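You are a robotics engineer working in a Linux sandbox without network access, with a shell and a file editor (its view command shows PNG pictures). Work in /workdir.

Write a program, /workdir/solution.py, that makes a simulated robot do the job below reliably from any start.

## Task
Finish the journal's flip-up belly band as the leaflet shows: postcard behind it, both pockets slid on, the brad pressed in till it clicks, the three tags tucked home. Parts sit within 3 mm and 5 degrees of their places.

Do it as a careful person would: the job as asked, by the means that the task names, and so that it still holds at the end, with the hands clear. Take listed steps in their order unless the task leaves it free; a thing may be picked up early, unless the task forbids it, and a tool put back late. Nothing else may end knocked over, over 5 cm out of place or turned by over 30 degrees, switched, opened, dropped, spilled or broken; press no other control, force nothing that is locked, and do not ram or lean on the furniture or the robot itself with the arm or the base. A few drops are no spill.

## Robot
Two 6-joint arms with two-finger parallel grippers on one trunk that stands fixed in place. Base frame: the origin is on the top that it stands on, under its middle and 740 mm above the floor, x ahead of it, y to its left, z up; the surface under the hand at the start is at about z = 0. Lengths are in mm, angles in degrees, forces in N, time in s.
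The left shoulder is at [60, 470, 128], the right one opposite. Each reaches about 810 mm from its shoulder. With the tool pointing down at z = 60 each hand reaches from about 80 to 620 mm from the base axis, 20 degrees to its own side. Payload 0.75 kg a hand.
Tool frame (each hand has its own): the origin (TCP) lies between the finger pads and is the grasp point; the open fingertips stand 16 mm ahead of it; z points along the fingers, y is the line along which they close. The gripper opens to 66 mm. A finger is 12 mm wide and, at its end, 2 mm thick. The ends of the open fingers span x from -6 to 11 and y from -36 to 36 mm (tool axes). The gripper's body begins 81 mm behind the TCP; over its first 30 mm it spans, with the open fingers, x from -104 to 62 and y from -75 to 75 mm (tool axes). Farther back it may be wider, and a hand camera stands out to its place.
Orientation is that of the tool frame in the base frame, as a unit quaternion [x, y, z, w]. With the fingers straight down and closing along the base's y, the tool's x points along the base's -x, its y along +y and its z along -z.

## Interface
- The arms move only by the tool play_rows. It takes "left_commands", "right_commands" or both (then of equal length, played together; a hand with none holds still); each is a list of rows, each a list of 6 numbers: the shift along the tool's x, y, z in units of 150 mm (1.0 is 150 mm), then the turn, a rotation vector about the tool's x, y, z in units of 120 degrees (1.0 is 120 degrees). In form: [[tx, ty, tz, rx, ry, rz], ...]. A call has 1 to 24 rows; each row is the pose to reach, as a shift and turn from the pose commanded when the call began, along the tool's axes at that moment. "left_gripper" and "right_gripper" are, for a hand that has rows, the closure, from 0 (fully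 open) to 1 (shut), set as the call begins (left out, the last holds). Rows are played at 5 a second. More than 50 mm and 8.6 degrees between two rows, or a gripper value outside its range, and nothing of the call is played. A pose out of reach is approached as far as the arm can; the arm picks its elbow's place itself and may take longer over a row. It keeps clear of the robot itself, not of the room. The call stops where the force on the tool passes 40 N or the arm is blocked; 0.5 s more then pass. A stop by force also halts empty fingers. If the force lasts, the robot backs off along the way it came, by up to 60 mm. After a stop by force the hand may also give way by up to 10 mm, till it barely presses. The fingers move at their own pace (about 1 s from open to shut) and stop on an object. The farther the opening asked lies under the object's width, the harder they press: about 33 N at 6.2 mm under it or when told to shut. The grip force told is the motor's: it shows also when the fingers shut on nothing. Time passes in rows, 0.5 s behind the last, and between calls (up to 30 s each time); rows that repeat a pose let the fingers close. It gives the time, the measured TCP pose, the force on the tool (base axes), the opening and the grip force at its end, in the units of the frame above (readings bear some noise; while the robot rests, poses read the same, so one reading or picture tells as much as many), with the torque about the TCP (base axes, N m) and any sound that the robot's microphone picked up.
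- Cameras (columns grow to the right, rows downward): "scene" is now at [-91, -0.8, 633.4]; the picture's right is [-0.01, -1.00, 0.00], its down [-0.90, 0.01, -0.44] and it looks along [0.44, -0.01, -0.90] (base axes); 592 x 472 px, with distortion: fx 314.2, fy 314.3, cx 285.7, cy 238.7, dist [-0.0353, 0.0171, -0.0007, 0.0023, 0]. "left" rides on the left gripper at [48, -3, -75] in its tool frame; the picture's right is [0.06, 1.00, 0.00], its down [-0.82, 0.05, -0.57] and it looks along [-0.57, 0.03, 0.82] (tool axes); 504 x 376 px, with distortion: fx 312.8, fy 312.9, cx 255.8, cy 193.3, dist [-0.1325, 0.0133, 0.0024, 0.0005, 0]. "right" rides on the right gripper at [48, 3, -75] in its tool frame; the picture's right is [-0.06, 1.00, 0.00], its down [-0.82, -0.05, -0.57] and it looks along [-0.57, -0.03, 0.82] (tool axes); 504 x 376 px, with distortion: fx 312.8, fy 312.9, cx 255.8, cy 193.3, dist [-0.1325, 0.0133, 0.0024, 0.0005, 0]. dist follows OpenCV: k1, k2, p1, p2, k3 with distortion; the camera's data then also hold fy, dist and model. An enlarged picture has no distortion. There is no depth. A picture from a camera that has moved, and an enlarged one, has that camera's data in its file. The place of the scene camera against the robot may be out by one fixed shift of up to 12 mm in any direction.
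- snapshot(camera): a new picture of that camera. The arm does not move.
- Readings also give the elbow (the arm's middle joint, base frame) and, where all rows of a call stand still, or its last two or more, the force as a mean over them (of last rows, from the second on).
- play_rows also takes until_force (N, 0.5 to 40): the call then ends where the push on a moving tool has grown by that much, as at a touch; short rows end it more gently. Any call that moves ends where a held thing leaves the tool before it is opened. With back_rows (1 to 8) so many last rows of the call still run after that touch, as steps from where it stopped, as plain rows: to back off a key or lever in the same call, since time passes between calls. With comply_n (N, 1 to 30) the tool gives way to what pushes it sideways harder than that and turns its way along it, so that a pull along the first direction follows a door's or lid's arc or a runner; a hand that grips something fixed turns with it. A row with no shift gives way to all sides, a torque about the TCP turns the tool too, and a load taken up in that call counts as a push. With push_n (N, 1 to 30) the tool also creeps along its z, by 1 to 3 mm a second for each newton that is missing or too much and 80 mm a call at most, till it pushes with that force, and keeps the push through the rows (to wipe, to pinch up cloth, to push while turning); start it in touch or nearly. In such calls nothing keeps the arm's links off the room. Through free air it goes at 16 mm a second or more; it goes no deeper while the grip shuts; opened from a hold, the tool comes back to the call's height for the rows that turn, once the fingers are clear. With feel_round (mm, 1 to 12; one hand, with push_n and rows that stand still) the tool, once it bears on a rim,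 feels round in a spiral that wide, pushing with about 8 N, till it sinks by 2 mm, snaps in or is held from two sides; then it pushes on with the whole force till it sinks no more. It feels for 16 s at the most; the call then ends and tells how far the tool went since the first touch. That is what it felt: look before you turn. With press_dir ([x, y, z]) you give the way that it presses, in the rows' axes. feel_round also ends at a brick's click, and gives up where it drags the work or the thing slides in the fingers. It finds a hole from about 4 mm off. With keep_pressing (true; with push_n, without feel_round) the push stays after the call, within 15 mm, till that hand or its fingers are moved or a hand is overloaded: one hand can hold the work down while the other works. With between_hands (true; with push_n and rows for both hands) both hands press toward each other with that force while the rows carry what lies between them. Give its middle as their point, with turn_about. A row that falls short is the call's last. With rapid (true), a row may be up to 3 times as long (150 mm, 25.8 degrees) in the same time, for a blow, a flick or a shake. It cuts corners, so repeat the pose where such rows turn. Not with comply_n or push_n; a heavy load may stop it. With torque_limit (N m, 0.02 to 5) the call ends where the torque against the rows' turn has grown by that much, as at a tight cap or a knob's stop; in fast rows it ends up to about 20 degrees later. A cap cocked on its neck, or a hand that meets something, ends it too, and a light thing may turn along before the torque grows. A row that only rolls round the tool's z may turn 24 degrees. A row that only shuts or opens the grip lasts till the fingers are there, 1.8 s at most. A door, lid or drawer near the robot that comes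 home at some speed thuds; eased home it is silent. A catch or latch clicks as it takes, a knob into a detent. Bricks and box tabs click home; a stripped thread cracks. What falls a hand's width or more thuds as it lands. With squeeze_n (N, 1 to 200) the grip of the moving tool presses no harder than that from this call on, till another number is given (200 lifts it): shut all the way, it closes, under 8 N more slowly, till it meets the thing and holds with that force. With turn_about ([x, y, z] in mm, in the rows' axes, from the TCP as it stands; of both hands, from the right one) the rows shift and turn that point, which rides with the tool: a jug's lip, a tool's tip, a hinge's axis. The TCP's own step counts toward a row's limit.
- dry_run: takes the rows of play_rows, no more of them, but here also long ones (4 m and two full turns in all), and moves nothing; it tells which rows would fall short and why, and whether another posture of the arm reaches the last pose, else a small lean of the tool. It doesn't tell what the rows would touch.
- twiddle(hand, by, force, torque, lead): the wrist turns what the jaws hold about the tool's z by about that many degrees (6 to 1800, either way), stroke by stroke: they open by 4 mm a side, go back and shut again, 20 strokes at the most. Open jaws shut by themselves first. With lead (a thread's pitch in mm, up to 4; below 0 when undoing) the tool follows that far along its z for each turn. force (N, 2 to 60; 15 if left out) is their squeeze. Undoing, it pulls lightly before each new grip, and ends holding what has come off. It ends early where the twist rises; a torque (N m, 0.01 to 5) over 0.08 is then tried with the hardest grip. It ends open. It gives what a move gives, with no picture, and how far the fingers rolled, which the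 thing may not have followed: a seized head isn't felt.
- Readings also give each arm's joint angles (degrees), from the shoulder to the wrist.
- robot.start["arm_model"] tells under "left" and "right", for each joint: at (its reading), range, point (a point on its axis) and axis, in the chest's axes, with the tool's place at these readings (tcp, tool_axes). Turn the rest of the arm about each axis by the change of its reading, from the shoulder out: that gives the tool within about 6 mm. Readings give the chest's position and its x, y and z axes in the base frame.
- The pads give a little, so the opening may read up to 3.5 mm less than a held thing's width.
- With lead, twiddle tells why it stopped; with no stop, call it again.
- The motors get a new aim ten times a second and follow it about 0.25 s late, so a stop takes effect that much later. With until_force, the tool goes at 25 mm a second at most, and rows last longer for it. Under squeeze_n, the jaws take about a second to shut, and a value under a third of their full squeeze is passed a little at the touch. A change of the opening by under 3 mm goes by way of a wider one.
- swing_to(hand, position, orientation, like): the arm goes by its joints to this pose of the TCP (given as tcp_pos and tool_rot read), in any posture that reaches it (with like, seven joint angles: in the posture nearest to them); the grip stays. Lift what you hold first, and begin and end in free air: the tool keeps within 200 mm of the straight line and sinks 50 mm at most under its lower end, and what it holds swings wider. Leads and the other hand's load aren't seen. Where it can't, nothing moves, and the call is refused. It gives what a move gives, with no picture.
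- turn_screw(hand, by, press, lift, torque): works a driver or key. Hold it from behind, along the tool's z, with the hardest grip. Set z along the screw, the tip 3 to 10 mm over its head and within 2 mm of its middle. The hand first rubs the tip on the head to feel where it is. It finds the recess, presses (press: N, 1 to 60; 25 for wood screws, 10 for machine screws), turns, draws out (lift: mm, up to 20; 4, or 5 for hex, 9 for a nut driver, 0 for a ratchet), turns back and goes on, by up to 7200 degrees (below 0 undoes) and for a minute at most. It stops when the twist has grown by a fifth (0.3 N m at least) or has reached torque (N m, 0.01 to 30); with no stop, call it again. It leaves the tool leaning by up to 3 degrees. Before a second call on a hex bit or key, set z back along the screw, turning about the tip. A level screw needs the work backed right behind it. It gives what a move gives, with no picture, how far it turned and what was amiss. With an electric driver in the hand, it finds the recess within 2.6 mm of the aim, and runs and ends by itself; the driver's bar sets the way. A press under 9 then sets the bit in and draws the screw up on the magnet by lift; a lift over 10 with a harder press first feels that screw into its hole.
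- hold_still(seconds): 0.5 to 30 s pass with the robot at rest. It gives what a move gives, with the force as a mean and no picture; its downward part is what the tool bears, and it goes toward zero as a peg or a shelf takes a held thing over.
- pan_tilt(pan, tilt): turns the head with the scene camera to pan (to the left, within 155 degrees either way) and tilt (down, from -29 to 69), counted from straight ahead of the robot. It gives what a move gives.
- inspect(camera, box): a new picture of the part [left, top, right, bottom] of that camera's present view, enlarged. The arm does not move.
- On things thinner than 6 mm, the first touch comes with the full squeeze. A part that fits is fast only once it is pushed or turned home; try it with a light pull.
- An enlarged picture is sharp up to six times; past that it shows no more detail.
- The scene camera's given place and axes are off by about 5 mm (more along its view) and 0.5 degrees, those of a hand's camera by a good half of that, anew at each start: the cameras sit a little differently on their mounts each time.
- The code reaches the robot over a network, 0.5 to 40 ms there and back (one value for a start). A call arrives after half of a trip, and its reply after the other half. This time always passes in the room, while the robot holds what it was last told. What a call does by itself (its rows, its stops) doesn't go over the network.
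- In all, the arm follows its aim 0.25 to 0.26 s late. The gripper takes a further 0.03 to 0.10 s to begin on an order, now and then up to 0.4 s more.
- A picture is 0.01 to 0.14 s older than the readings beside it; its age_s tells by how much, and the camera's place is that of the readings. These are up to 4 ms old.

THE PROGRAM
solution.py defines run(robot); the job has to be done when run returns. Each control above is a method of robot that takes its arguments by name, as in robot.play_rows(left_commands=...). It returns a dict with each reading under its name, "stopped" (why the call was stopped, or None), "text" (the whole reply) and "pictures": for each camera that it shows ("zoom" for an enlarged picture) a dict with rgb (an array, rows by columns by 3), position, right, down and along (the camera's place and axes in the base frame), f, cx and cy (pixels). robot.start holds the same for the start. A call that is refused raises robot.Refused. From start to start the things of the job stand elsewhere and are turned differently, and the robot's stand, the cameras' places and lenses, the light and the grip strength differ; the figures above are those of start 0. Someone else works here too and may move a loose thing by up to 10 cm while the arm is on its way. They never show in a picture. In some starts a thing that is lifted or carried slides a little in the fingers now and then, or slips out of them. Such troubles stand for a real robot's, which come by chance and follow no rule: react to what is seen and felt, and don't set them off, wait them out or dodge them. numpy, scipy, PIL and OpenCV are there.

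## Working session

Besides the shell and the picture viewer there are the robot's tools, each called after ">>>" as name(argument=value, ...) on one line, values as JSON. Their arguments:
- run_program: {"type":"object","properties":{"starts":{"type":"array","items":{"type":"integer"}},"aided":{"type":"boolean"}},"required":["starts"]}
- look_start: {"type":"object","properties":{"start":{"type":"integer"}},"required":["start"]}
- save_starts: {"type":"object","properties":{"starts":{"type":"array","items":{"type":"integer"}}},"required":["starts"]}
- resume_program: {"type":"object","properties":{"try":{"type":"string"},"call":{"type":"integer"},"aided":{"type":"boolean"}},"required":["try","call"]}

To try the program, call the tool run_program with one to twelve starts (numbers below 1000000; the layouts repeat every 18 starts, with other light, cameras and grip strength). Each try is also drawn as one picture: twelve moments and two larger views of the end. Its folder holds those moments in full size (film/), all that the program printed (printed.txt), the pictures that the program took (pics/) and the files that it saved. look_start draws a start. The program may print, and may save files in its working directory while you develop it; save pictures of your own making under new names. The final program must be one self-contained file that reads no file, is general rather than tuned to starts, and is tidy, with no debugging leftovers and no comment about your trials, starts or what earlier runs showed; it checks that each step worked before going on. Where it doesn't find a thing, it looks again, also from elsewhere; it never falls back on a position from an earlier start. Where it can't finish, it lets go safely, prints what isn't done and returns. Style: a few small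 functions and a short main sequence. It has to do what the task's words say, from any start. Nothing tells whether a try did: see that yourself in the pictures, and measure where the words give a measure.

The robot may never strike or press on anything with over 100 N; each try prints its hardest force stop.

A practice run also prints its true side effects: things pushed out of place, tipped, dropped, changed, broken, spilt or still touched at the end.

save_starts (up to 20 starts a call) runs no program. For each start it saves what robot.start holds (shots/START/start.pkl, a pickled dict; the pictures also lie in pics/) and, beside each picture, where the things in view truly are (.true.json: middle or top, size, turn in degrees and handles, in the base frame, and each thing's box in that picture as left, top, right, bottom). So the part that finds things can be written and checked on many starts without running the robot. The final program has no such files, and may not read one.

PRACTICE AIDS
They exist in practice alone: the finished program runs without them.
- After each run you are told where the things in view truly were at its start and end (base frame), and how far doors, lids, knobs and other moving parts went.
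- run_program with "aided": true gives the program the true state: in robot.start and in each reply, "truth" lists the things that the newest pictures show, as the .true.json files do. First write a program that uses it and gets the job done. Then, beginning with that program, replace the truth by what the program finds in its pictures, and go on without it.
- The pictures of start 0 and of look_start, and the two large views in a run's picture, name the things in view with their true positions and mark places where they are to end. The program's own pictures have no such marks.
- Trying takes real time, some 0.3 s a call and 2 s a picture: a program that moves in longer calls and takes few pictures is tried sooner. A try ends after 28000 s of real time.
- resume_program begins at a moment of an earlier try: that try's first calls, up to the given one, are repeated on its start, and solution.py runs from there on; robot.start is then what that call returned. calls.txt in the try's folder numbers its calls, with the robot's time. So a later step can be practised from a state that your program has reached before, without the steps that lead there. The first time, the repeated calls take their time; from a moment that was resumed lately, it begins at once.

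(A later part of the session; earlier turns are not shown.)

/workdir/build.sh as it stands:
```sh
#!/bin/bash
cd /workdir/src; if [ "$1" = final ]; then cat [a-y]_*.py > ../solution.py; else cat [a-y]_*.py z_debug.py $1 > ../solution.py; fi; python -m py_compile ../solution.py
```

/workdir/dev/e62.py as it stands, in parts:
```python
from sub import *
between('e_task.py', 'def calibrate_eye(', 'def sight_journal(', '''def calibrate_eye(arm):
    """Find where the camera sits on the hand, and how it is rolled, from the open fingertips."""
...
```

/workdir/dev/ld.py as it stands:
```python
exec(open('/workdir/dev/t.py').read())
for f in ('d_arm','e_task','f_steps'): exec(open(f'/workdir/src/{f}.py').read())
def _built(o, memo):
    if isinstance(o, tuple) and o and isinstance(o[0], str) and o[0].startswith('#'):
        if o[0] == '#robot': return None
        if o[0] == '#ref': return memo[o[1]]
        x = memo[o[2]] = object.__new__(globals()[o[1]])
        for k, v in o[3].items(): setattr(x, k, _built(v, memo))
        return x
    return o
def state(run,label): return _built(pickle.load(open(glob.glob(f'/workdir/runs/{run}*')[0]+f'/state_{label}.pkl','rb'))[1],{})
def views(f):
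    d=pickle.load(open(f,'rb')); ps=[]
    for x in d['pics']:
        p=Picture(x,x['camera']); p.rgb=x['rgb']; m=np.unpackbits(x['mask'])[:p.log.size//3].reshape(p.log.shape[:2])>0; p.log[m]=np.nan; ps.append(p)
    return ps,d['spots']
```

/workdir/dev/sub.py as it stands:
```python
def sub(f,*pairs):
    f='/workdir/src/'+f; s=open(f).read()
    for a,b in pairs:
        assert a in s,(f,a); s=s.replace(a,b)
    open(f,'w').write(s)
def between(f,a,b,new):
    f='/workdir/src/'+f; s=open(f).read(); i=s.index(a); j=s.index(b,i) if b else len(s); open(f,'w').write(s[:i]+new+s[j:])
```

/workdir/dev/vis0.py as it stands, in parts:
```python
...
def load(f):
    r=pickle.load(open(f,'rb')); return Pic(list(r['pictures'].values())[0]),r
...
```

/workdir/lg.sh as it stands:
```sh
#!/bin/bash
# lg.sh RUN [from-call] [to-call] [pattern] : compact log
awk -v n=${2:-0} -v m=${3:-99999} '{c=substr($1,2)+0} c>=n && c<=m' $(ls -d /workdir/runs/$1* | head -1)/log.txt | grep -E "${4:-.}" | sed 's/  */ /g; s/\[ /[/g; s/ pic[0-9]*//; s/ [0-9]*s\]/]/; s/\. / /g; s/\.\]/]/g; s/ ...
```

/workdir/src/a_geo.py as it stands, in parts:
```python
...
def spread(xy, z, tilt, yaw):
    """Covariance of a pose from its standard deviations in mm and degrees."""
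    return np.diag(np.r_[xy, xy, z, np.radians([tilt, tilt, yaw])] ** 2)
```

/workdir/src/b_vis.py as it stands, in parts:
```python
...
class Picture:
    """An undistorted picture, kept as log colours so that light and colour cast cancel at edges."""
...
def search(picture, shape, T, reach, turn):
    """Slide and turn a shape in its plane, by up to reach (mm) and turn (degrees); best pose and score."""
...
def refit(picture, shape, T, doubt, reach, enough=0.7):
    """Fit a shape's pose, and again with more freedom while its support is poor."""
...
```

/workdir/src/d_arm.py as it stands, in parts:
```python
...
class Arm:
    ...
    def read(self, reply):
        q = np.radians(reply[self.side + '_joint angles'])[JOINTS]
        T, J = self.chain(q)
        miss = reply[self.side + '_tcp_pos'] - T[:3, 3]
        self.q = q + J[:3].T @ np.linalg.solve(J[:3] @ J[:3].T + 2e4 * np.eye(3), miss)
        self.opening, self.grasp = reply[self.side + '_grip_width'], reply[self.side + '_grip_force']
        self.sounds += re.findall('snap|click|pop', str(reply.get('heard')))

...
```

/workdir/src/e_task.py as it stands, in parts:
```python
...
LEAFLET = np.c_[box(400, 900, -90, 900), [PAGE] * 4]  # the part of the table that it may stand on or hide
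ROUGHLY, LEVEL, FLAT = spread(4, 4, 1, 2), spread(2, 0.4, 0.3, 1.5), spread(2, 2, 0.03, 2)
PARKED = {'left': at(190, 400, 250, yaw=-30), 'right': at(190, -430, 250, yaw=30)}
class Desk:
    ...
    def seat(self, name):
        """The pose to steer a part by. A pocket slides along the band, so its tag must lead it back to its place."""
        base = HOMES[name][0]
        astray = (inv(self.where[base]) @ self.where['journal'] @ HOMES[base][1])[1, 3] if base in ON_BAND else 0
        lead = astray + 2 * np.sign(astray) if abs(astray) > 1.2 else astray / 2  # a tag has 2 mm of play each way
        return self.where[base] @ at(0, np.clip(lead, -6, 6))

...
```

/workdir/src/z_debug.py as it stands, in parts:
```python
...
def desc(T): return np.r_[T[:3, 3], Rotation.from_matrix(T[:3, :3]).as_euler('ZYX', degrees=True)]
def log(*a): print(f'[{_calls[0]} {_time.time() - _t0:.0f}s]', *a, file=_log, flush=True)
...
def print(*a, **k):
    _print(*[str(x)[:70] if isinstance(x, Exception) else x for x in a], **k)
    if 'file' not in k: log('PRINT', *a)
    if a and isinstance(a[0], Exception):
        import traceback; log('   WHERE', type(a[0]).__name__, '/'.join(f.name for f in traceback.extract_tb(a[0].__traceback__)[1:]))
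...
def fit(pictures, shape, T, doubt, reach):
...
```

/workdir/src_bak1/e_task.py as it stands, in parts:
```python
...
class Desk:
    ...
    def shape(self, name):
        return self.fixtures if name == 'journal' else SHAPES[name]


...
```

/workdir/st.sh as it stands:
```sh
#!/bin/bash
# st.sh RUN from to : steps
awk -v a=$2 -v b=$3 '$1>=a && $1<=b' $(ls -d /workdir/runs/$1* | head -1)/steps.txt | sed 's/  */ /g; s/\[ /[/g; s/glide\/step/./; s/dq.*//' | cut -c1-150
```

```bash
cd /workdir; cat > /tmp/t5.py <<'EOF'
exec(open('/workdir/dev/ld.py').read())
def loadfit(run,k):
    d=pickle.load(open(glob.glob(f'/workdir/runs/{run}*')[0]+f'/fit{k}.pkl','rb')); x=d['pics'][0]
    p=Picture(x,x['camera']); m=np.unpackbits(x['mask'])[:p.log.size//3].reshape(p.log.shape[:2])>0; p.log[m]=np.nan
    return p,d
p,d=loadfit('063_start232',203)
for z,t in ((0.4,0.3),(0.3,0.2),(0.25,0.15),(0.2,0.15),(0.15,0.1)):
    T,s=refit(p,d['shape'],d['T0'],spread(2,z,t,1.5),3,enough=0.6); print(z,t,round(s,2),desc(T))
EOF
python /tmp/t5.py; ./lg.sh 061_start200 462 520 'rel|PRINT|LOOK|GAUGE|MIS|true (rose|kraft)|NOTSTART' | cut -c1-120;  ./lg.sh 061_start205 530 590 'rel|PRINT|LOOK|GAUGE|MIS|true (rose|kraft)|NOTSTART' | cut -c1-120
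```

```text
0.4 0.3 0.77 [ 200.05   48.65   29.96 -105.25   -1.95    0.19]
0.3 0.2 0.57 [ 201.14   52.16   24.89 -103.57   -0.12    0.16]
0.25 0.15 0.65 [ 200.88   51.8    25.59 -103.6    -0.01    0.11]
0.2 0.15 0.53 [ 201.14   52.2    24.84 -103.54   -0.12    0.16]
0.15 0.1 0.53 [ 201.14   52.22   24.82 -103.54   -0.12    0.16]
[466] true rose pocket [280.0, -6.0, 29.0] -106.0 0 [24.0, 34.0]
[466] true kraft [265.0, -55.0, 36.0] -107.0 2 [30.0, 43.0]
[467] rel kraft tag [37.2 -0.1 1 -0.2 -1.9 0.1] start_tag
[468] true kraft [265.0, -55.0, 37.0] -107.0 2 [30.0, 43.0]
[469] rel kraft tag [37.2 -0.3 1.1 -0.5 -1.9 -0 ] slide_home
[471] true kraft [270.0, -42.0, 36.0] -107.0 1 [30.0, 42.0]
[472] rel kraft tag [23.8 0.7 0.3 -0.2 -0.3 0.1] slide_home
[474] true kraft [273.0, -29.0, 36.0] -106.0 0 [30.0, 41.0]
[475] rel kraft tag [9.9 0 0.1 -0 -0 0.4] slide_home
[478] true kraft [276.0, -20.0, 36.0] -107.0 0 [30.0, 41.0]
[479] rel kraft tag [0 0.1 0.1 -0.1 0.1 0.2] slide_home
[483] true rose pocket [283.0, -7.0, 29.0] -107.0 0 [24.0, 34.0]
[483] true kraft [280.0, -20.0, 36.0] -107.0 0 [31.0, 42.0]
[484] rel kraft tag [-0.8 1.2 0.3 0 0.2 0.3] slide_home
[489] true rose pocket [280.0, -6.0, 29.0] -107.0 0 [24.0, 34.0]
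[489] true kraft [275.0, -20.0, 36.0] -107.0 1 [31.0, 42.0]
[490] rel kraft tag [-0.3 -0.5 0.4 0.2 0.2 0.1] slide_home
[496] true rose pocket [283.0, -7.0, 29.0] -106.0 0 [24.0, 34.0]
[496] true kraft [280.0, -21.0, 36.0] -107.0 1 [30.0, 42.0]
[497] true rose pocket [283.0, -7.0, 29.0] -106.0 1 [24.0, 34.0]
[497] rel kraft tag [-0.2 0.6 0.1 -0.5 0.5 0.2] slide_home
[499] true rose pocket [280.0, -7.0, 29.0] -107.0 1 [24.0, 35.0]
[499] true kraft [276.0, -20.0, 36.0] -106.0 1 [30.0, 43.0]
[500] rel kraft tag [-0.6 -0.3 -0.4 0.8 0.7 -0.1] slide_home
[506] true rose pocket [280.0, -7.0, 29.0] -107.0 0 [24.0, 34.0]
[506] true kraft [276.0, -20.0, 35.0] -106.0 0 [30.0, 40.0]
[508] GAUGE rose pocket [0.5 -0.7 0 -0.7 0 0 ]
[512] LOOK kraft tag [-0.1 -0.7 -0.2 0 -1.4 1 ]
[512] MIS kraft tag 1.6
[520] GAUGE blue pocket [-0.6 -0.2 0 0.3 0 0 ]
[530] rel kraft tag [35.8 -0.1 0.7 -0.2 -1.5 0.2] slide_home
[532] true rose pocket [292.0, 5.0, 29.0] -95.0 1 [24.0, 35.0]
[532] true kraft [289.0, -33.0, 37.0] -95.0 0 [31.0, 42.0]
[533] rel kraft tag [22.9 -0.6 0.9 -0.2 0.3 0.1] slide_home
[535] true rose pocket [292.0, 5.0, 30.0] -95.0 1 [25.0, 35.0]
[535] true kraft [290.0, -19.0, 38.0] -94.0 1 [32.0, 43.0]
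[536] true kraft [290.0, -19.0, 37.0] -94.0 1 [32.0, 43.0]
[536] rel kraft tag [8.8 -0.1 1.2 0.2 -0.2 0.2] slide_home
[539] true rose pocket [292.0, 5.0, 30.0] -95.0 1 [24.0, 35.0]
[539] true kraft [291.0, -10.0, 37.0] -95.0 1 [32.0, 43.0]
[540] rel kraft tag [-0 0 0.6 0.2 -0 0.1] slide_home
[543] true rose pocket [295.0, 3.0, 30.0] -95.0 1 [24.0, 35.0]
[543] true kraft [294.0, -10.0, 37.0] -95.0 1 [31.0, 43.0]
[544] true rose pocket [295.0, 3.0, 29.0] -95.0 1 [24.0, 35.0]
[544] rel kraft tag [-1.1 0.2 0.2 -0 0.5 0.5] slide_home
[549] true rose pocket [292.0, 3.0, 29.0] -95.0 1 [24.0, 35.0]
[549] true kraft [290.0, -12.0, 37.0] -95.0 2 [30.0, 43.0]
[550] rel kraft tag [0.3 -0.6 1 -0.3 0.3 -1 ] slide_home
[554] true rose pocket [295.0, 4.0, 29.0] -95.0 1 [24.0, 35.0]
[554] true kraft [294.0, -12.0, 37.0] -95.0 3 [30.0, 44.0]
[555] rel kraft tag [1 0.3 0.7 0.2 0.5 -0 ] slide_home
[561] true rose pocket [292.0, 4.0, 30.0] -95.0 2 [24.0, 36.0]
[561] true kraft [290.0, -11.0, 37.0] -95.0 3 [30.0, 45.0]
[562] rel kraft tag [0.4 -0.6 0.5 0.3 0.3 -0.3] slide_home
[565] true rose pocket [295.0, 4.0, 30.0] -93.0 2 [23.0, 36.0]
[565] true kraft [294.0, -11.0, 38.0] -95.0 4 [30.0, 45.0]
[566] rel kraft tag [-0.1 -0.3 1.1 -1.9 0.4 0.2] slide_home
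[568] true rose pocket [293.0, 4.0, 30.0] -94.0 2 [23.0, 36.0]
[568] true kraft [291.0, -11.0, 38.0] -93.0 4 [30.0, 46.0]
[569] rel kraft tag [0.4 -0.6 0.9 0.9 0.2 0.3] slide_home
[575] true rose pocket [293.0, 4.0, 29.0] -94.0 0 [24.0, 34.0]
[575] true kraft [291.0, -11.0, 35.0] -94.0 0 [30.0, 40.0]
[577] GAUGE rose pocket [-0.5 -0.3 0 0.7 -0 0 ]
[581] LOOK kraft tag [0.5 -0.9 0.2 -0.1 -1.4 0.5]
[581] MIS kraft tag 1.1
[589] GAUGE blue pocket [-0.7 1.1 0 0.1 0 0 ]
```

```bash
cd /workdir; cat > dev/pk2.py <<'EOF'
import glob,re,numpy as np,collections,sys
rows=[];stages=[]
for f in sorted(glob.glob('runs/0[56]*/log.txt')):
    if f[5:8] not in sys.argv[1:]: continue
    L=open(f).read().split('\n'); cur=[]; prev=None; n=0
    for l in L:
        m=re.match(r'\[(\d+) \d+s\] fit(\d+) pic(\d+) observe (\w+) pocket sup ([\d.]+) at \[([^\]]*)\] d \[([^\]]*)\]',l)
        if m: cur.append((float(m[5]),np.array(m[6].split(),float)))
        elif re.search(r'rel (kraft|striped) tag.*slide_home',l) and cur:
            best=cur[0]
            for c in cur[2::2]:
                if c[0]>best[0]+0.1: best=c
            P=best[1]; rel=np.array(re.search(r'tag \[([^\]]*)\]',l)[1].split(),float)
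            if prev is not None and abs(prev[1][0])<8:
                a=np.radians(P[3]); dv=(P-prev[0])[:2]@[-np.sin(a),np.cos(a)]
                rows.append((dv,rel[1],rel[2],dv+rel[1],l.split()[3]=='kraft')); n+=1
            prev=(P,rel); cur=[]
        elif 'GAUGE' in l or 'CHECKPOINT' in l:
            if prev is not None: stages.append(n)
            prev=None; n=0; cur=[]
        elif ' fit' in l: cur=[]
R=np.array(rows); print(len(R),collections.Counter(stages))
for r in R[np.argsort(abs(R[:,3]))]:
    if abs(r[3])>2: print(f'asked {abs(r[3]):.1f} pocket {r[0]*np.sign(r[3]):.1f} z {r[2]:.1f} {"k" if r[4] else "s"}',end=' | ')
EOF
python dev/pk2.py 055 057 061 063
```

```text
73 Counter({0: 55, 1: 22, 2: 14, 3: 3, 4: 2, 6: 1})
asked 2.2 pocket 0.7 z 2.5 k | asked 2.6 pocket 1.5 z 0.8 k | asked 2.8 pocket 3.1 z 0.9 s | asked 2.8 pocket 2.5 z -0.5 k | asked 2.8 pocket 2.2 z 0.9 k | asked 2.9 pocket 3.0 z 0.5 k | asked 2.9 pocket 2.4 z 0.9 s | asked 2.9 pocket 2.7 z 0.2 k | asked 3.0 pocket 2.2 z 0.2 k | asked 3.0 pocket 2.2 z 0.2 k | asked 3.1 pocket 2.4 z 0.7 s | asked 3.1 pocket 3.4 z 1.1 k | asked 3.2 pocket 1.5 z 1.0 s | asked 3.2 pocket 0.9 z 0.5 k | asked 3.2 pocket 1.0 z 1.5 k | asked 3.2 pocket 2.3 z 2.0 k | asked 3.3 pocket 3.0 z -0.4 k | asked 3.3 pocket 3.1 z 1.9 k | asked 3.4 pocket 3.0 z 0.4 s | asked 3.4 pocket 2.6 z 1.0 s | asked 3.4 pocket 2.3 z 0.7 s | asked 3.4 pocket 3.7 z 0.8 s | asked 3.5 pocket 4.2 z -0.0 k | asked 3.5 pocket 2.7 z 1.3 k | asked 3.6 pocket 3.3 z 0.7 k | asked 3.6 pocket 2.6 z 0.8 s | asked 3.6 pocket 2.2 z 1.4 s | asked 3.7 pocket 3.2 z 0.4 k | asked 3.7 pocket 2.6 z 1.0 k | asked 3.7 pocket 2.4 z 1.8 k | asked 3.8 pocket 3.4 z 2.0 k | asked 3.8 pocket 2.5 z 0.8 s | asked 3.8 pocket 2.9 z 0.9 k | asked 3.8 pocket 2.9 z 0.4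 k | asked 3.9 pocket 3.3 z 1.0 k | asked 3.9 pocket 3.3 z 0.5 k | asked 4.0 pocket 1.7 z 1.0 k | asked 4.0 pocket 2.3 z 2.2 k | asked 4.0 pocket 0.7 z 1.0 k | asked 4.0 pocket 2.8 z 0.3 k | asked 4.1 pocket 2.9 z 1.1 s | asked 4.1 pocket 2.3 z 1.1 k | asked 4.1 pocket 3.2 z 1.2 k | asked 4.1 pocket 3.2 z 0.7 k | asked 4.2 pocket 3.6 z 0.1 k | asked 4.2 pocket 2.0 z 0.5 k | asked 4.2 pocket 2.7 z 1.9 s | asked 4.4 pocket 3.6 z 2.1 k | asked 4.4 pocket 3.3 z 0.9 s | asked 4.7 pocket 3.4 z -0.8 k | asked 5.1 pocket 3.7 z 1.2 s | asked 5.2 pocket 3.3 z 0.3 k | asked 5.2 pocket 2.7 z 0.3 k | asked 5.4 pocket 3.2 z 0.6 k | 
```

```bash
cd /workdir; cp -r src src_bak9; cd dev; cat > /tmp/e5.py <<'EOF'
exec(open('/workdir/dev/sub.py').read())
sub('e_task.py',("lead = astray + 2 * np.sign(astray) if abs(astray) > 1.2 else astray / 2  # a tag has 2 mm of play each way","lead = astray + np.sign(astray) if abs(astray) > 1.1 else astray / 2  # a tag has 1 mm of play each way"),
("spread(2, 0.4, 0.3, 1.5)","spread(2, 0.25, 0.2, 1.5)"))
EOF
python /tmp/e5.py && cd .. && ./build.sh x2.py && tail -2 solution.py
```

```text
DROPS = ['postcard', 'rose pocket', 'blue pocket', 'brad', 'kraft tag', 'striped tag', 'dotted tag']
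```

>>> run_program(starts=[240,241,242,243,244,245,246,247,248,249,250,251], aided=true)

```text
start 240: the program ran to its end; ended at 1100 s after 1010 calls; force stops 0; side effects: none; picture: runs/064_start240/film.png
truly, at the start (base frame, mm): open journal middle [245.0, 72.0, 14.0], turned -99.0 degrees; fern postcard middle [168.0, -175.0, 20.0], turned -90.0 degrees; rose pocket middle [330.0, -145.0, 20.0], turned -90.0 degrees; blue pocket middle [250.0, -145.0, 20.0], turned -90.0 degrees; kraft button tag middle [344.0, -250.0, 20.0], turned -90.0 degrees; striped button tag middle [286.0, -250.0, 20.0], turned -90.0 degrees; dotted button tag middle [228.0, -250.0, 20.0], turned -90.0 degrees; brass brad middle [157.0, -275.0, 20.0], turned -90.0 degrees; belly band middle [350.0, -6.0, 132.0], turned to 97.0 degrees (shut 0.0, open 150.0); belly band leaflet middle [498.0, 220.0, 133.0], turned -91.0 degrees; ephemera board middle [250.0, -205.0, 10.0], turned -90.0 degrees
truly, at the end (base frame, mm): open journal middle [248.0, 74.0, 14.0], turned -99.0 degrees; fern postcard middle [245.0, 16.0, 27.0], turned -98.0 degrees; rose pocket middle [288.0, 8.0, 29.0], turned -99.0 degrees; blue pocket middle [199.0, 22.0, 29.0], turned -99.0 degrees; kraft button tag middle [286.0, -6.0, 35.0], turned -99.0 degrees; striped button tag middle [198.0, 8.0, 35.0], turned -99.0 degrees; dotted button tag middle [202.0, 168.0, 27.0], turned -101.0 degrees; brass brad middle [146.0, 29.0, 29.0], turned -102.0 degrees; pink toddler t-shirt middle [288.0, 555.0, 23.0]; ephemera board middle [250.0, -206.0, 10.0], turned -90.0 degrees; belly band leaflet middle [498.0, 220.0, 133.0], turned -91.0 degrees
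truly, parts that move: belly band turns from 0 (shut) to 150 (open) degrees: 97 at the start, -0 to 97.1 on the way, -0 at the end
DROP postcard at 0.56
DROP rose pocket at 0.87
DROP blue pocket at 0.38
DROP brad at 0.32
DROP kraft tag at 0.27
DROP striped tag at 0.89
DROP dotted tag at 0.65
The belly band is finished.
END fern -2.2,1.1,0,1; rose -1.1,-0.2,0,0; blue -1.0,-0.3,0,0; brass 0.4,0.3,0,0; kraft -0.9,0.0,0,0; striped -1.0,0.9,0,0; dotted -0.3,-0.1,0,-2 calls 1009

start 241: the program ran to its end; ended at 535 s after 433 calls; force stops 0; side effects: none; picture: runs/064_start241/film.png
truly, at the start (base frame, mm): open journal middle [223.0, 71.0, 14.0], turned -95.0 degrees; fern postcard middle [168.0, -175.0, 20.0], turned -90.0 degrees; rose pocket middle [330.0, -145.0, 20.0], turned -90.0 degrees; blue pocket middle [250.0, -145.0, 20.0], turned -90.0 degrees; kraft button tag middle [344.0, -250.0, 20.0], turned -90.0 degrees; striped button tag middle [286.0, -250.0, 20.0], turned -90.0 degrees; dotted button tag middle [228.0, -250.0, 20.0], turned -90.0 degrees; brass brad middle [142.0, -238.0, 19.0], turned 175.0 degrees; belly band middle [335.0, 1.0, 132.0], turned to 97.0 degrees (shut 0.0, open 150.0); ephemera board middle [250.0, -205.0, 10.0], turned -90.0 degrees; belly band leaflet middle [504.0, 215.0, 133.0], turned -90.0 degrees
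truly, at the end (base frame, mm): open journal middle [246.0, 67.0, 14.0], turned -95.0 degrees; fern postcard middle [245.0, 6.0, 27.0], turned -94.0 degrees; rose pocket middle [290.0, 3.0, 29.0], turned -95.0 degrees; blue pocket middle [114.0, -13.0, 21.0], turned -89.0 degrees; kraft button tag middle [344.0, -250.0, 20.0], turned -90.0 degrees; striped button tag middle [286.0, -250.0, 20.0], turned -90.0 degrees; dotted button tag middle [228.0, -250.0, 20.0], turned -90.0 degrees; brass brad middle [142.0, -238.0, 19.0], turned 174.0 degrees; pink toddler t-shirt middle [288.0, 555.0, 23.0]; ephemera board middle [250.0, -205.0, 10.0], turned -90.0 degrees; belly band leaflet middle [504.0, 215.0, 133.0], turned -90.0 degrees
truly, parts that move: belly band turns from 0 (shut) to 150 (open) degrees: 97 at the start, -0 to 98.2 on the way, -0 at the end
DROP postcard at 0.08
DROP rose pocket at 0.30
DROP blue pocket at 0.79
the blue pocket is out of reach
the blue pocket is out of reach
the blue pocket is out of reach
the blue pocket is out of reach
the blue pocket is out of reach
Not done: blue pocket, brad, kraft tag, striped tag, dotted tag
END fern 0.9,-0.7,0,1; rose -0.1,-0.6,0,0; blue -; brass -; kraft -; striped -; dotted - calls 432

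start 242: the program ran to its end; ended at 290 s after 222 calls; force stops 0; side effects: none; picture: runs/064_start242/film.png
truly, at the start (base frame, mm): open journal middle [247.0, 94.0, 14.0], turned -61.0 degrees; fern postcard middle [181.0, -182.0, 20.0], turned -88.0 degrees; rose pocket middle [341.0, -146.0, 20.0], turned -88.0 degrees; blue pocket middle [261.0, -149.0, 20.0], turned -88.0 degrees; kraft button tag middle [359.0, -251.0, 20.0], turned -88.0 degrees; striped button tag middle [301.0, -253.0, 20.0], turned -88.0 degrees; dotted button tag middle [243.0, -255.0, 20.0], turned -88.0 degrees; brass brad middle [173.0, -282.0, 20.0], turned -88.0 degrees; belly band middle [378.0, 98.0, 132.0], turned to 97.0 degrees (shut 0.0, open 150.0); belly band leaflet middle [525.0, 260.0, 133.0], turned -90.0 degrees; ephemera board middle [264.0, -209.0, 10.0], turned -88.0 degrees
truly, at the end (base frame, mm): open journal middle [273.0, 110.0, 14.0], turned -63.0 degrees; fern postcard middle [304.0, 59.0, 27.0], turned -63.0 degrees; rose pocket middle [341.0, -146.0, 20.0], turned -88.0 degrees; blue pocket middle [261.0, -149.0, 20.0], turned -88.0 degrees; kraft button tag middle [359.0, -251.0, 20.0], turned -88.0 degrees; striped button tag middle [301.0, -253.0, 20.0], turned -88.0 degrees; dotted button tag middle [243.0, -255.0, 20.0], turned -88.0 degrees; brass brad middle [173.0, -282.0, 20.0], turned -88.0 degrees; pink toddler t-shirt middle [288.0, 555.0, 23.0]; ephemera board middle [264.0, -209.0, 10.0], turned -88.0 degrees; belly band leaflet middle [526.0, 260.0, 133.0], turned -90.0 degrees; belly band middle [458.0, 137.0, 103.0], turned to 134.3 degrees (shut 0.0, open 150.0)
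truly, parts that move: belly band turns from 0 (shut) to 150 (open) degrees: 97 at the start, 97 to 145 on the way, 134.3 at the end
the journal has been moved
the left arm was stopped (out of reach)
DROP postcard at 0.56
the right hand cannot reach [501.  83. 150.]
the right hand cannot reach [503.  84. 150.]
the right hand cannot reach [503.  84. 150.]
the right hand cannot reach [503.  84. 150.]
the right hand cannot reach [503.  84. 150.]
the right hand cannot reach [503.  84. 150.]
Not done: band, rose pocket, blue pocket, brad, kraft tag, striped tag, dotted tag
END fern -0.5,-0.5,0,0; rose -; blue -; brass -; kraft -; striped -; dotted - calls 221

start 243: the program ran to its end; ended at 1109 s after 987 calls; force stops 0; side effects: none; picture: runs/064_start243/film.png
truly, at the start (base frame, mm): open journal middle [237.0, 58.0, 14.0], turned -97.0 degrees; fern postcard middle [168.0, -175.0, 20.0], turned -90.0 degrees; rose pocket middle [330.0, -145.0, 20.0], turned -90.0 degrees; blue pocket middle [250.0, -145.0, 20.0], turned -90.0 degrees; kraft button tag middle [344.0, -250.0, 20.0], turned -90.0 degrees; striped button tag middle [286.0, -250.0, 20.0], turned -90.0 degrees; dotted button tag middle [228.0, -250.0, 20.0], turned -90.0 degrees; brass brad middle [139.0, -260.0, 20.0], turned 69.0 degrees; belly band middle [345.0, -15.0, 132.0], turned to 97.0 degrees (shut 0.0, open 150.0); ephemera board middle [250.0, -205.0, 10.0], turned -90.0 degrees; belly band leaflet middle [519.0, 190.0, 133.0], turned -86.0 degrees
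truly, at the end (base frame, mm): open journal middle [247.0, 56.0, 14.0], turned -97.0 degrees; fern postcard middle [245.0, -4.0, 27.0], turned -96.0 degrees; rose pocket middle [290.0, -9.0, 29.0], turned -97.0 degrees; blue pocket middle [201.0, 2.0, 29.0], turned -97.0 degrees; kraft button tag middle [288.0, -23.0, 35.0], turned -96.0 degrees; striped button tag middle [200.0, -13.0, 35.0], turned -96.0 degrees; dotted button tag middle [196.0, 148.0, 27.0], turned -97.0 degrees; brass brad middle [146.0, 7.0, 29.0], turned -131.0 degrees; pink toddler t-shirt middle [288.0, 556.0, 23.0]; ephemera board middle [250.0, -205.0, 10.0], turned -90.0 degrees; belly band leaflet middle [519.0, 190.0, 133.0], turned -86.0 degrees; folded toddler t-shirt middle [19.0, 760.0, 36.0], turned -89.0 degrees
truly, parts that move: belly band turns from 0 (shut) to 150 (open) degrees: 97 at the start, -0 to 101.4 on the way, -0 at the end
DROP postcard at 0.15
DROP rose pocket at 0.64
DROP blue pocket at 0.31
DROP brad at 0.68
DROP kraft tag at 0.89
DROP striped tag at 0.30
DROP dotted tag at 0.26
The belly band is finished.
END fern -0.2,0.3,0,1; rose -0.7,0.6,0,0; blue -0.8,0.9,0,0; brass 0.9,-0.3,0,0; kraft -0.6,0.3,0,1; striped 0.2,1.8,0,1; dotted 0.2,-1.8,0,0 calls 986

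start 244: the program ran to its end; ended at 1381 s after 845 calls; force stops 0; side effects: none; picture: runs/064_start244/film.png
truly, at the start (base frame, mm): open journal middle [217.0, 77.0, 14.0], turned -98.0 degrees; fern postcard middle [168.0, -175.0, 20.0], turned -90.0 degrees; rose pocket middle [330.0, -145.0, 20.0], turned -90.0 degrees; blue pocket middle [250.0, -145.0, 20.0], turned -90.0 degrees; kraft button tag middle [344.0, -250.0, 20.0], turned -90.0 degrees; striped button tag middle [286.0, -250.0, 20.0], turned -90.0 degrees; dotted button tag middle [228.0, -250.0, 20.0], turned -90.0 degrees; brass brad middle [182.0, -258.0, 19.0], turned 65.0 degrees; belly band middle [324.0, 2.0, 132.0], turned to 97.0 degrees (shut 0.0, open 150.0); belly band leaflet middle [500.0, 240.0, 133.0], turned -82.0 degrees; ephemera board middle [250.0, -205.0, 10.0], turned -90.0 degrees
truly, at the end (base frame, mm): open journal middle [253.0, 108.0, 14.0], turned -99.0 degrees; fern postcard middle [248.0, 47.0, 27.0], turned -99.0 degrees; rose pocket middle [293.0, 41.0, 29.0], turned -99.0 degrees; blue pocket middle [204.0, 55.0, 29.0], turned -99.0 degrees; kraft button tag middle [344.0, -250.0, 20.0], turned -90.0 degrees; striped button tag middle [286.0, -250.0, 20.0], turned -90.0 degrees; dotted button tag middle [228.0, -250.0, 20.0], turned -90.0 degrees; brass brad middle [155.0, 11.0, 33.0], turned 59.0 degrees; pink toddler t-shirt middle [288.0, 556.0, 23.0]; ephemera board middle [250.0, -205.0, 10.0], turned -90.0 degrees; belly band leaflet middle [501.0, 242.0, 133.0], turned -82.0 degrees; belly band middle [243.0, 49.0, 28.0], turned to -0.0 degrees (shut 0.0, open 150.0)
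truly, parts that move: belly band turns from 0 (shut) to 150 (open) degrees: 97 at the start, -0 to 150 on the way, -0 at the end
DROP postcard at 0.08
DROP rose pocket at 0.39
DROP blue pocket at 0.32
DROP brad at 0.85
the brad is not to be seen
the brad is not to be seen
the brad is not to be seen
the brad is not to be seen
the brad is not to be seen
Not done: brad, kraft tag, striped tag, dotted tag
END fern 1.0,-0.4,0,0; rose -0.1,-0.0,0,0; blue 0.0,-0.1,0,0; brass -; kraft -; striped -; dotted - calls 844

start 245: the program ran to its end; ended at 1041 s after 972 calls; force stops 0; side effects: none; picture: runs/064_start245/film.png
truly, at the start (base frame, mm): open journal middle [234.0, 56.0, 14.0], turned -85.0 degrees; fern postcard middle [181.0, -174.0, 20.0], turned -92.0 degrees; rose pocket middle [344.0, -149.0, 20.0], turned -92.0 degrees; blue pocket middle [264.0, -146.0, 20.0], turned -92.0 degrees; kraft button tag middle [355.0, -255.0, 20.0], turned -92.0 degrees; striped button tag middle [297.0, -253.0, 20.0], turned -92.0 degrees; dotted button tag middle [239.0, -251.0, 20.0], turned -92.0 degrees; brass brad middle [167.0, -273.0, 20.0], turned -92.0 degrees; belly band middle [355.0, 6.0, 132.0], turned to 97.0 degrees (shut 0.0, open 150.0); ephemera board middle [262.0, -206.0, 10.0], turned -92.0 degrees; belly band leaflet middle [519.0, 227.0, 133.0], turned -92.0 degrees
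truly, at the end (base frame, mm): open journal middle [234.0, 56.0, 14.0], turned -85.0 degrees; fern postcard middle [244.0, -3.0, 27.0], turned -85.0 degrees; rose pocket middle [289.0, 0.0, 29.0], turned -85.0 degrees; blue pocket middle [199.0, -7.0, 29.0], turned -85.0 degrees; kraft button tag middle [291.0, -15.0, 35.0], turned -84.0 degrees; striped button tag middle [201.0, -21.0, 35.0], turned -85.0 degrees; dotted button tag middle [167.0, 136.0, 27.0], turned -86.0 degrees; brass brad middle [146.0, -12.0, 29.0], turned -83.0 degrees; pink toddler t-shirt middle [288.0, 555.0, 23.0]; ephemera board middle [262.0, -207.0, 10.0], turned -92.0 degrees; belly band leaflet middle [519.0, 227.0, 133.0], turned -92.0 degrees
truly, parts that move: belly band turns from 0 (shut) to 150 (open) degrees: 97 at the start, -0 to 97 on the way, -0 at the end
DROP postcard at 0.31
DROP rose pocket at 0.08
the right arm was stopped (stopped in row 2 (right hand): the held thi
DROP blue pocket at 0.47
DROP brad at 0.49
DROP kraft tag at 0.36
DROP striped tag at 0.50
DROP dotted tag at 0.47
The belly band is finished.
END fern -0.4,-0.2,0,0; rose 0.6,-0.1,0,0; blue -0.3,-0.4,0,0; brass 0.1,0.4,0,0; kraft 1.7,0.6,0,1; striped -0.2,0.4,0,0; dotted -0.2,0.2,0,-1 calls 971

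start 246: the program ran to its end; ended at 1139 s after 1042 calls; force stops 0; side effects: none; picture: runs/064_start246/film.png
truly, at the start (base frame, mm): open journal middle [284.0, 76.0, 14.0], turned -93.0 degrees; fern postcard middle [231.0, -145.0, 20.0], turned -94.0 degrees; rose pocket middle [395.0, -127.0, 20.0], turned -94.0 degrees; blue pocket middle [315.0, -122.0, 20.0], turned -94.0 degrees; kraft button tag middle [401.0, -233.0, 20.0], turned -94.0 degrees; striped button tag middle [344.0, -229.0, 20.0], turned -94.0 degrees; dotted button tag middle [286.0, -225.0, 20.0], turned -94.0 degrees; brass brad middle [213.0, -244.0, 20.0], turned -94.0 degrees; belly band middle [397.0, 10.0, 132.0], turned to 97.0 degrees (shut 0.0, open 150.0); belly band leaflet middle [537.0, 211.0, 133.0], turned -85.0 degrees; ephemera board middle [311.0, -181.0, 10.0], turned -94.0 degrees
truly, at the end (base frame, mm): open journal middle [285.0, 76.0, 14.0], turned -93.0 degrees; fern postcard middle [286.0, 17.0, 27.0], turned -93.0 degrees; rose pocket middle [332.0, 13.0, 29.0], turned -92.0 degrees; blue pocket middle [243.0, 19.0, 29.0], turned -93.0 degrees; kraft button tag middle [331.0, 0.0, 35.0], turned -92.0 degrees; striped button tag middle [243.0, 5.0, 35.0], turned -94.0 degrees; dotted button tag middle [229.0, 165.0, 27.0], turned -94.0 degrees; brass brad middle [188.0, 21.0, 29.0], turned -93.0 degrees; pink toddler t-shirt middle [338.0, 555.0, 23.0]; ephemera board middle [311.0, -181.0, 10.0], turned -94.0 degrees; belly band leaflet middle [537.0, 211.0, 133.0], turned -85.0 degrees; folded toddler t-shirt middle [70.0, 760.0, 36.0], turned -89.0 degrees
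truly, parts that move: belly band turns from 0 (shut) to 150 (open) degrees: 97 at the start, -0 to 97 on the way, -0 at the end
DROP postcard at 0.57
the right arm was stopped (stopped in row 3 (right hand): the held thi
DROP blue pocket at 0.14
DROP brad at 0.87
DROP kraft tag at 0.75
DROP striped tag at 0.59
the dotted tag is not in the fingers
DROP dotted tag at 0.73
The belly band is finished.
END fern -1.1,-0.9,0,0; rose 0.5,0.2,0,1; blue -0.9,1.0,0,0; brass 0.0,0.0,0,0; kraft -0.5,-0.1,0,1; striped -0.9,1.8,0,-1; dotted -0.6,-0.6,0,-1 calls 1041

start 247: the program ran to its end; ended at 1027 s after 924 calls; force stops 0; side effects: none; picture: runs/064_start247/film.png
truly, at the start (base frame, mm): open journal middle [221.0, 95.0, 14.0], turned -82.0 degrees; fern postcard middle [169.0, -157.0, 20.0], turned -95.0 degrees; rose pocket middle [333.0, -140.0, 20.0], turned -95.0 degrees; blue pocket middle [253.0, -133.0, 20.0], turned -95.0 degrees; kraft button tag middle [338.0, -246.0, 20.0], turned -95.0 degrees; striped button tag middle [281.0, -241.0, 20.0], turned -95.0 degrees; dotted button tag middle [223.0, -236.0, 20.0], turned -95.0 degrees; brass brad middle [150.0, -255.0, 20.0], turned -95.0 degrees; belly band middle [345.0, 50.0, 132.0], turned to 97.0 degrees (shut 0.0, open 150.0); ephemera board middle [248.0, -193.0, 10.0], turned -95.0 degrees; belly band leaflet middle [514.0, 176.0, 133.0], turned -94.0 degrees
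truly, at the end (base frame, mm): open journal middle [240.0, 83.0, 14.0], turned -82.0 degrees; fern postcard middle [254.0, 24.0, 27.0], turned -82.0 degrees; rose pocket middle [299.0, 31.0, 29.0], turned -82.0 degrees; blue pocket middle [209.0, 18.0, 29.0], turned -82.0 degrees; kraft button tag middle [301.0, 17.0, 35.0], turned -81.0 degrees; striped button tag middle [211.0, 4.0, 35.0], turned -82.0 degrees; dotted button tag middle [169.0, 160.0, 27.0], turned -83.0 degrees; brass brad middle [155.0, 11.0, 29.0], turned -78.0 degrees; pink toddler t-shirt middle [288.0, 556.0, 23.0]; ephemera board middle [248.0, -193.0, 10.0], turned -95.0 degrees; belly band leaflet middle [514.0, 176.0, 133.0], turned -94.0 degrees
truly, parts that move: belly band turns from 0 (shut) to 150 (open) degrees: 97 at the start, -0 to 101.7 on the way, -0 at the end
DROP postcard at 0.65
DROP rose pocket at 0.30
DROP blue pocket at 0.50
DROP brad at 0.32
DROP kraft tag at 0.79
DROP striped tag at 0.39
DROP dotted tag at 0.77
The belly band is finished.
END fern 0.4,0.7,0,0; rose -0.3,1.2,0,0; blue 0.1,0.3,0,0; brass -0.5,-0.2,0,0; kraft -0.2,1.2,0,1; striped 0.2,0.3,0,0; dotted -0.8,0.4,0,-1 calls 923

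start 248: the program ran to its end; ended at 1160 s after 1046 calls; force stops 0; side effects: none; picture: runs/064_start248/film.png
truly, at the start (base frame, mm): open journal middle [219.0, 95.0, 14.0], turned -102.0 degrees; fern postcard middle [182.0, -162.0, 20.0], turned -90.0 degrees; rose pocket middle [344.0, -132.0, 20.0], turned -90.0 degrees; blue pocket middle [264.0, -132.0, 20.0], turned -90.0 degrees; kraft button tag middle [358.0, -237.0, 20.0], turned -90.0 degrees; striped button tag middle [300.0, -237.0, 20.0], turned -90.0 degrees; dotted button tag middle [242.0, -237.0, 20.0], turned -90.0 degrees; brass brad middle [163.0, -238.0, 19.0], turned -17.0 degrees; belly band middle [320.0, 12.0, 132.0], turned to 97.0 degrees (shut 0.0, open 150.0); ephemera board middle [264.0, -192.0, 10.0], turned -90.0 degrees; belly band leaflet middle [503.0, 237.0, 133.0], turned -92.0 degrees
truly, at the end (base frame, mm): open journal middle [270.0, 80.0, 14.0], turned -102.0 degrees; fern postcard middle [264.0, 21.0, 27.0], turned -101.0 degrees; rose pocket middle [308.0, 12.0, 29.0], turned -101.0 degrees; blue pocket middle [219.0, 30.0, 29.0], turned -102.0 degrees; kraft button tag middle [305.0, -3.0, 35.0], turned -101.0 degrees; striped button tag middle [217.0, 17.0, 35.0], turned -102.0 degrees; dotted button tag middle [229.0, 176.0, 27.0], turned -103.0 degrees; brass brad middle [166.0, 40.0, 29.0], turned 6.0 degrees; pink toddler t-shirt middle [288.0, 555.0, 23.0]; ephemera board middle [262.0, -191.0, 10.0], turned -90.0 degrees; belly band leaflet middle [505.0, 238.0, 133.0], turned -91.0 degrees; belly band middle [257.0, 22.0, 28.0], turned to -0.0 degrees (shut 0.0, open 150.0)
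truly, parts that move: belly band turns from 0 (shut) to 150 (open) degrees: 97 at the start, -0 to 101.4 on the way, -0 at the end
DROP postcard at 0.66
DROP rose pocket at 0.18
the right hand cannot reach [289. -52.  75.]
the blue pocket is not in the fingers
DROP blue pocket at 0.76
DROP brad at 0.55
DROP kraft tag at 0.34
DROP striped tag at 0.40
the striped tag is not in the fingers
DROP dotted tag at 0.53
The belly band is finished.
END fern -1.0,1.4,0,1; rose -1.4,1.3,0,1; blue -0.5,0.5,0,0; brass 0.7,0.6,0,0; kraft -0.1,1.5,0,1; striped -1.4,1.3,0,0; dotted -0.1,-0.1,0,-1 calls 1045

start 249: the program ran to its end; ended at 1148 s after 1030 calls; force stops 0; side effects: none; picture: runs/064_start249/film.png
truly, at the start (base frame, mm): open journal middle [277.0, 91.0, 14.0], turned -78.0 degrees; fern postcard middle [240.0, -165.0, 20.0], turned -94.0 degrees; rose pocket middle [404.0, -147.0, 20.0], turned -94.0 degrees; blue pocket middle [324.0, -141.0, 20.0], turned -94.0 degrees; kraft button tag middle [410.0, -253.0, 20.0], turned -94.0 degrees; striped button tag middle [352.0, -248.0, 20.0], turned -94.0 degrees; dotted button tag middle [295.0, -244.0, 20.0], turned -94.0 degrees; brass brad middle [222.0, -264.0, 20.0], turned -94.0 degrees; belly band middle [403.0, 56.0, 132.0], turned to 97.0 degrees (shut 0.0, open 150.0); belly band leaflet middle [559.0, 196.0, 133.0], turned -96.0 degrees; ephemera board middle [320.0, -201.0, 10.0], turned -94.0 degrees
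truly, at the end (base frame, mm): open journal middle [278.0, 93.0, 14.0], turned -77.0 degrees; fern postcard middle [295.0, 36.0, 27.0], turned -77.0 degrees; rose pocket middle [339.0, 45.0, 29.0], turned -77.0 degrees; blue pocket middle [251.0, 26.0, 29.0], turned -77.0 degrees; kraft button tag middle [342.0, 31.0, 35.0], turned -77.0 degrees; striped button tag middle [255.0, 12.0, 35.0], turned -77.0 degrees; dotted button tag middle [201.0, 164.0, 27.0], turned -79.0 degrees; brass brad middle [199.0, 13.0, 29.0], turned 107.0 degrees; pink toddler t-shirt middle [338.0, 555.0, 23.0]; ephemera board middle [320.0, -201.0, 10.0], turned -94.0 degrees; belly band middle [290.0, 34.0, 28.0], turned to -0.0 degrees (shut 0.0, open 150.0)
truly, parts that move: belly band turns from 0 (shut) to 150 (open) degrees: 97 at the start, -0 to 97 on the way, -0 at the end
DROP postcard at 0.51
DROP rose pocket at 0.16
DROP blue pocket at 0.24
DROP brad at 0.62
DROP kraft tag at 0.09
DROP striped tag at 0.84
DROP dotted tag at 0.46
The belly band is finished.
END fern -0.6,-1.3,0,0; rose 0.5,-1.4,0,0; blue -0.8,-1.4,0,0; brass 0.2,-1.0,0,0; kraft 0.8,-1.6,0,0; striped -0.2,-0.6,0,0; dotted -1.2,0.9,0,-2 calls 1029

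start 250: the program ran to its end; ended at 759 s after 389 calls; force stops 0; side effects: none; picture: runs/064_start250/film.png
truly, at the start (base frame, mm): open journal middle [225.0, 76.0, 14.0], turned -106.0 degrees; fern postcard middle [178.0, -186.0, 20.0], turned -87.0 degrees; rose pocket middle [338.0, -147.0, 20.0], turned -87.0 degrees; blue pocket middle [258.0, -151.0, 20.0], turned -87.0 degrees; kraft button tag middle [358.0, -251.0, 20.0], turned -87.0 degrees; striped button tag middle [300.0, -254.0, 20.0], turned -87.0 degrees; dotted button tag middle [244.0, -256.0, 20.0], turned -84.0 degrees; brass brad middle [220.0, -297.0, 19.0], turned -138.0 degrees; belly band middle [322.0, -13.0, 132.0], turned to 97.0 degrees (shut 0.0, open 150.0); ephemera board middle [262.0, -211.0, 10.0], turned -87.0 degrees; belly band leaflet middle [514.0, 260.0, 133.0], turned -87.0 degrees
truly, at the end (base frame, mm): open journal middle [255.0, 65.0, 14.0], turned -106.0 degrees; fern postcard middle [243.0, 5.0, 27.0], turned -106.0 degrees; rose pocket middle [148.0, 2.0, 31.0], turned -101.0 degrees; blue pocket middle [258.0, -151.0, 20.0], turned -87.0 degrees; kraft button tag middle [358.0, -251.0, 20.0], turned -87.0 degrees; striped button tag middle [300.0, -254.0, 20.0], turned -87.0 degrees; dotted button tag middle [244.0, -256.0, 20.0], turned -84.0 degrees; brass brad middle [220.0, -297.0, 19.0], turned -138.0 degrees; pink toddler t-shirt middle [288.0, 555.0, 23.0]; ephemera board middle [262.0, -211.0, 10.0], turned -87.0 degrees; belly band leaflet middle [514.0, 260.0, 133.0], turned -87.0 degrees
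truly, parts that move: belly band turns from 0 (shut) to 150 (open) degrees: 97 at the start, -0 to 101.9 on the way, -0 at the end
DROP postcard at 0.86
DROP rose pocket at 0.78
the rose pocket is not to be seen
the rose pocket is not to be seen
the rose pocket is not to be seen
the rose pocket is not where it was
the rose pocket is not where it was
Not done: rose pocket, blue pocket, brad, kraft tag, striped tag, dotted tag
END fern 1.0,0.0,0,0; rose -; blue -; brass -; kraft -; striped -; dotted - calls 388

start 251: the program ran to its end; ended at 1132 s after 1034 calls; force stops 0; side effects: none; picture: runs/064_start251/film.png
truly, at the start (base frame, mm): open journal middle [273.0, 76.0, 14.0], turned -84.0 degrees; fern postcard middle [222.0, -164.0, 20.0], turned -91.0 degrees; rose pocket middle [384.0, -137.0, 20.0], turned -91.0 degrees; blue pocket middle [304.0, -136.0, 20.0], turned -91.0 degrees; kraft button tag middle [396.0, -242.0, 20.0], turned -91.0 degrees; striped button tag middle [338.0, -241.0, 20.0], turned -91.0 degrees; dotted button tag middle [280.0, -240.0, 20.0], turned -91.0 degrees; brass brad middle [209.0, -264.0, 20.0], turned -91.0 degrees; belly band middle [395.0, 28.0, 132.0], turned to 97.0 degrees (shut 0.0, open 150.0); ephemera board middle [303.0, -196.0, 10.0], turned -91.0 degrees; belly band leaflet middle [574.0, 213.0, 133.0], turned -90.0 degrees
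truly, at the end (base frame, mm): open journal middle [278.0, 86.0, 14.0], turned -84.0 degrees; fern postcard middle [288.0, 28.0, 27.0], turned -84.0 degrees; rose pocket middle [333.0, 31.0, 29.0], turned -84.0 degrees; blue pocket middle [245.0, 22.0, 29.0], turned -86.0 degrees; kraft button tag middle [335.0, 17.0, 35.0], turned -83.0 degrees; striped button tag middle [245.0, 8.0, 35.0], turned -86.0 degrees; dotted button tag middle [211.0, 165.0, 27.0], turned -85.0 degrees; brass brad middle [190.0, 17.0, 29.0], turned -79.0 degrees; pink toddler t-shirt middle [338.0, 555.0, 23.0]; ephemera board middle [303.0, -196.0, 10.0], turned -91.0 degrees; folded toddler t-shirt middle [70.0, 760.0, 36.0], turned -89.0 degrees
truly, parts that move: belly band turns from 0 (shut) to 150 (open) degrees: 97 at the start, -0 to 97.1 on the way, -0 at the end
DROP postcard at 0.31
DROP rose pocket at 0.13
DROP blue pocket at 0.88
the blue pocket is out of reach
the blue pocket is out of reach
DROP brad at 0.73
DROP kraft tag at 0.22
DROP striped tag at 0.56
DROP dotted tag at 0.69
The belly band is finished.
END fern -1.3,-1.1,0,0; rose 0.4,-1.1,0,0; blue 0.2,0.5,0,-2; brass -0.6,-0.7,0,0; kraft 0.6,-0.5,0,1; striped 0.1,-1.0,0,-2; dotted -0.3,1.6,0,-1 calls 1033
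```

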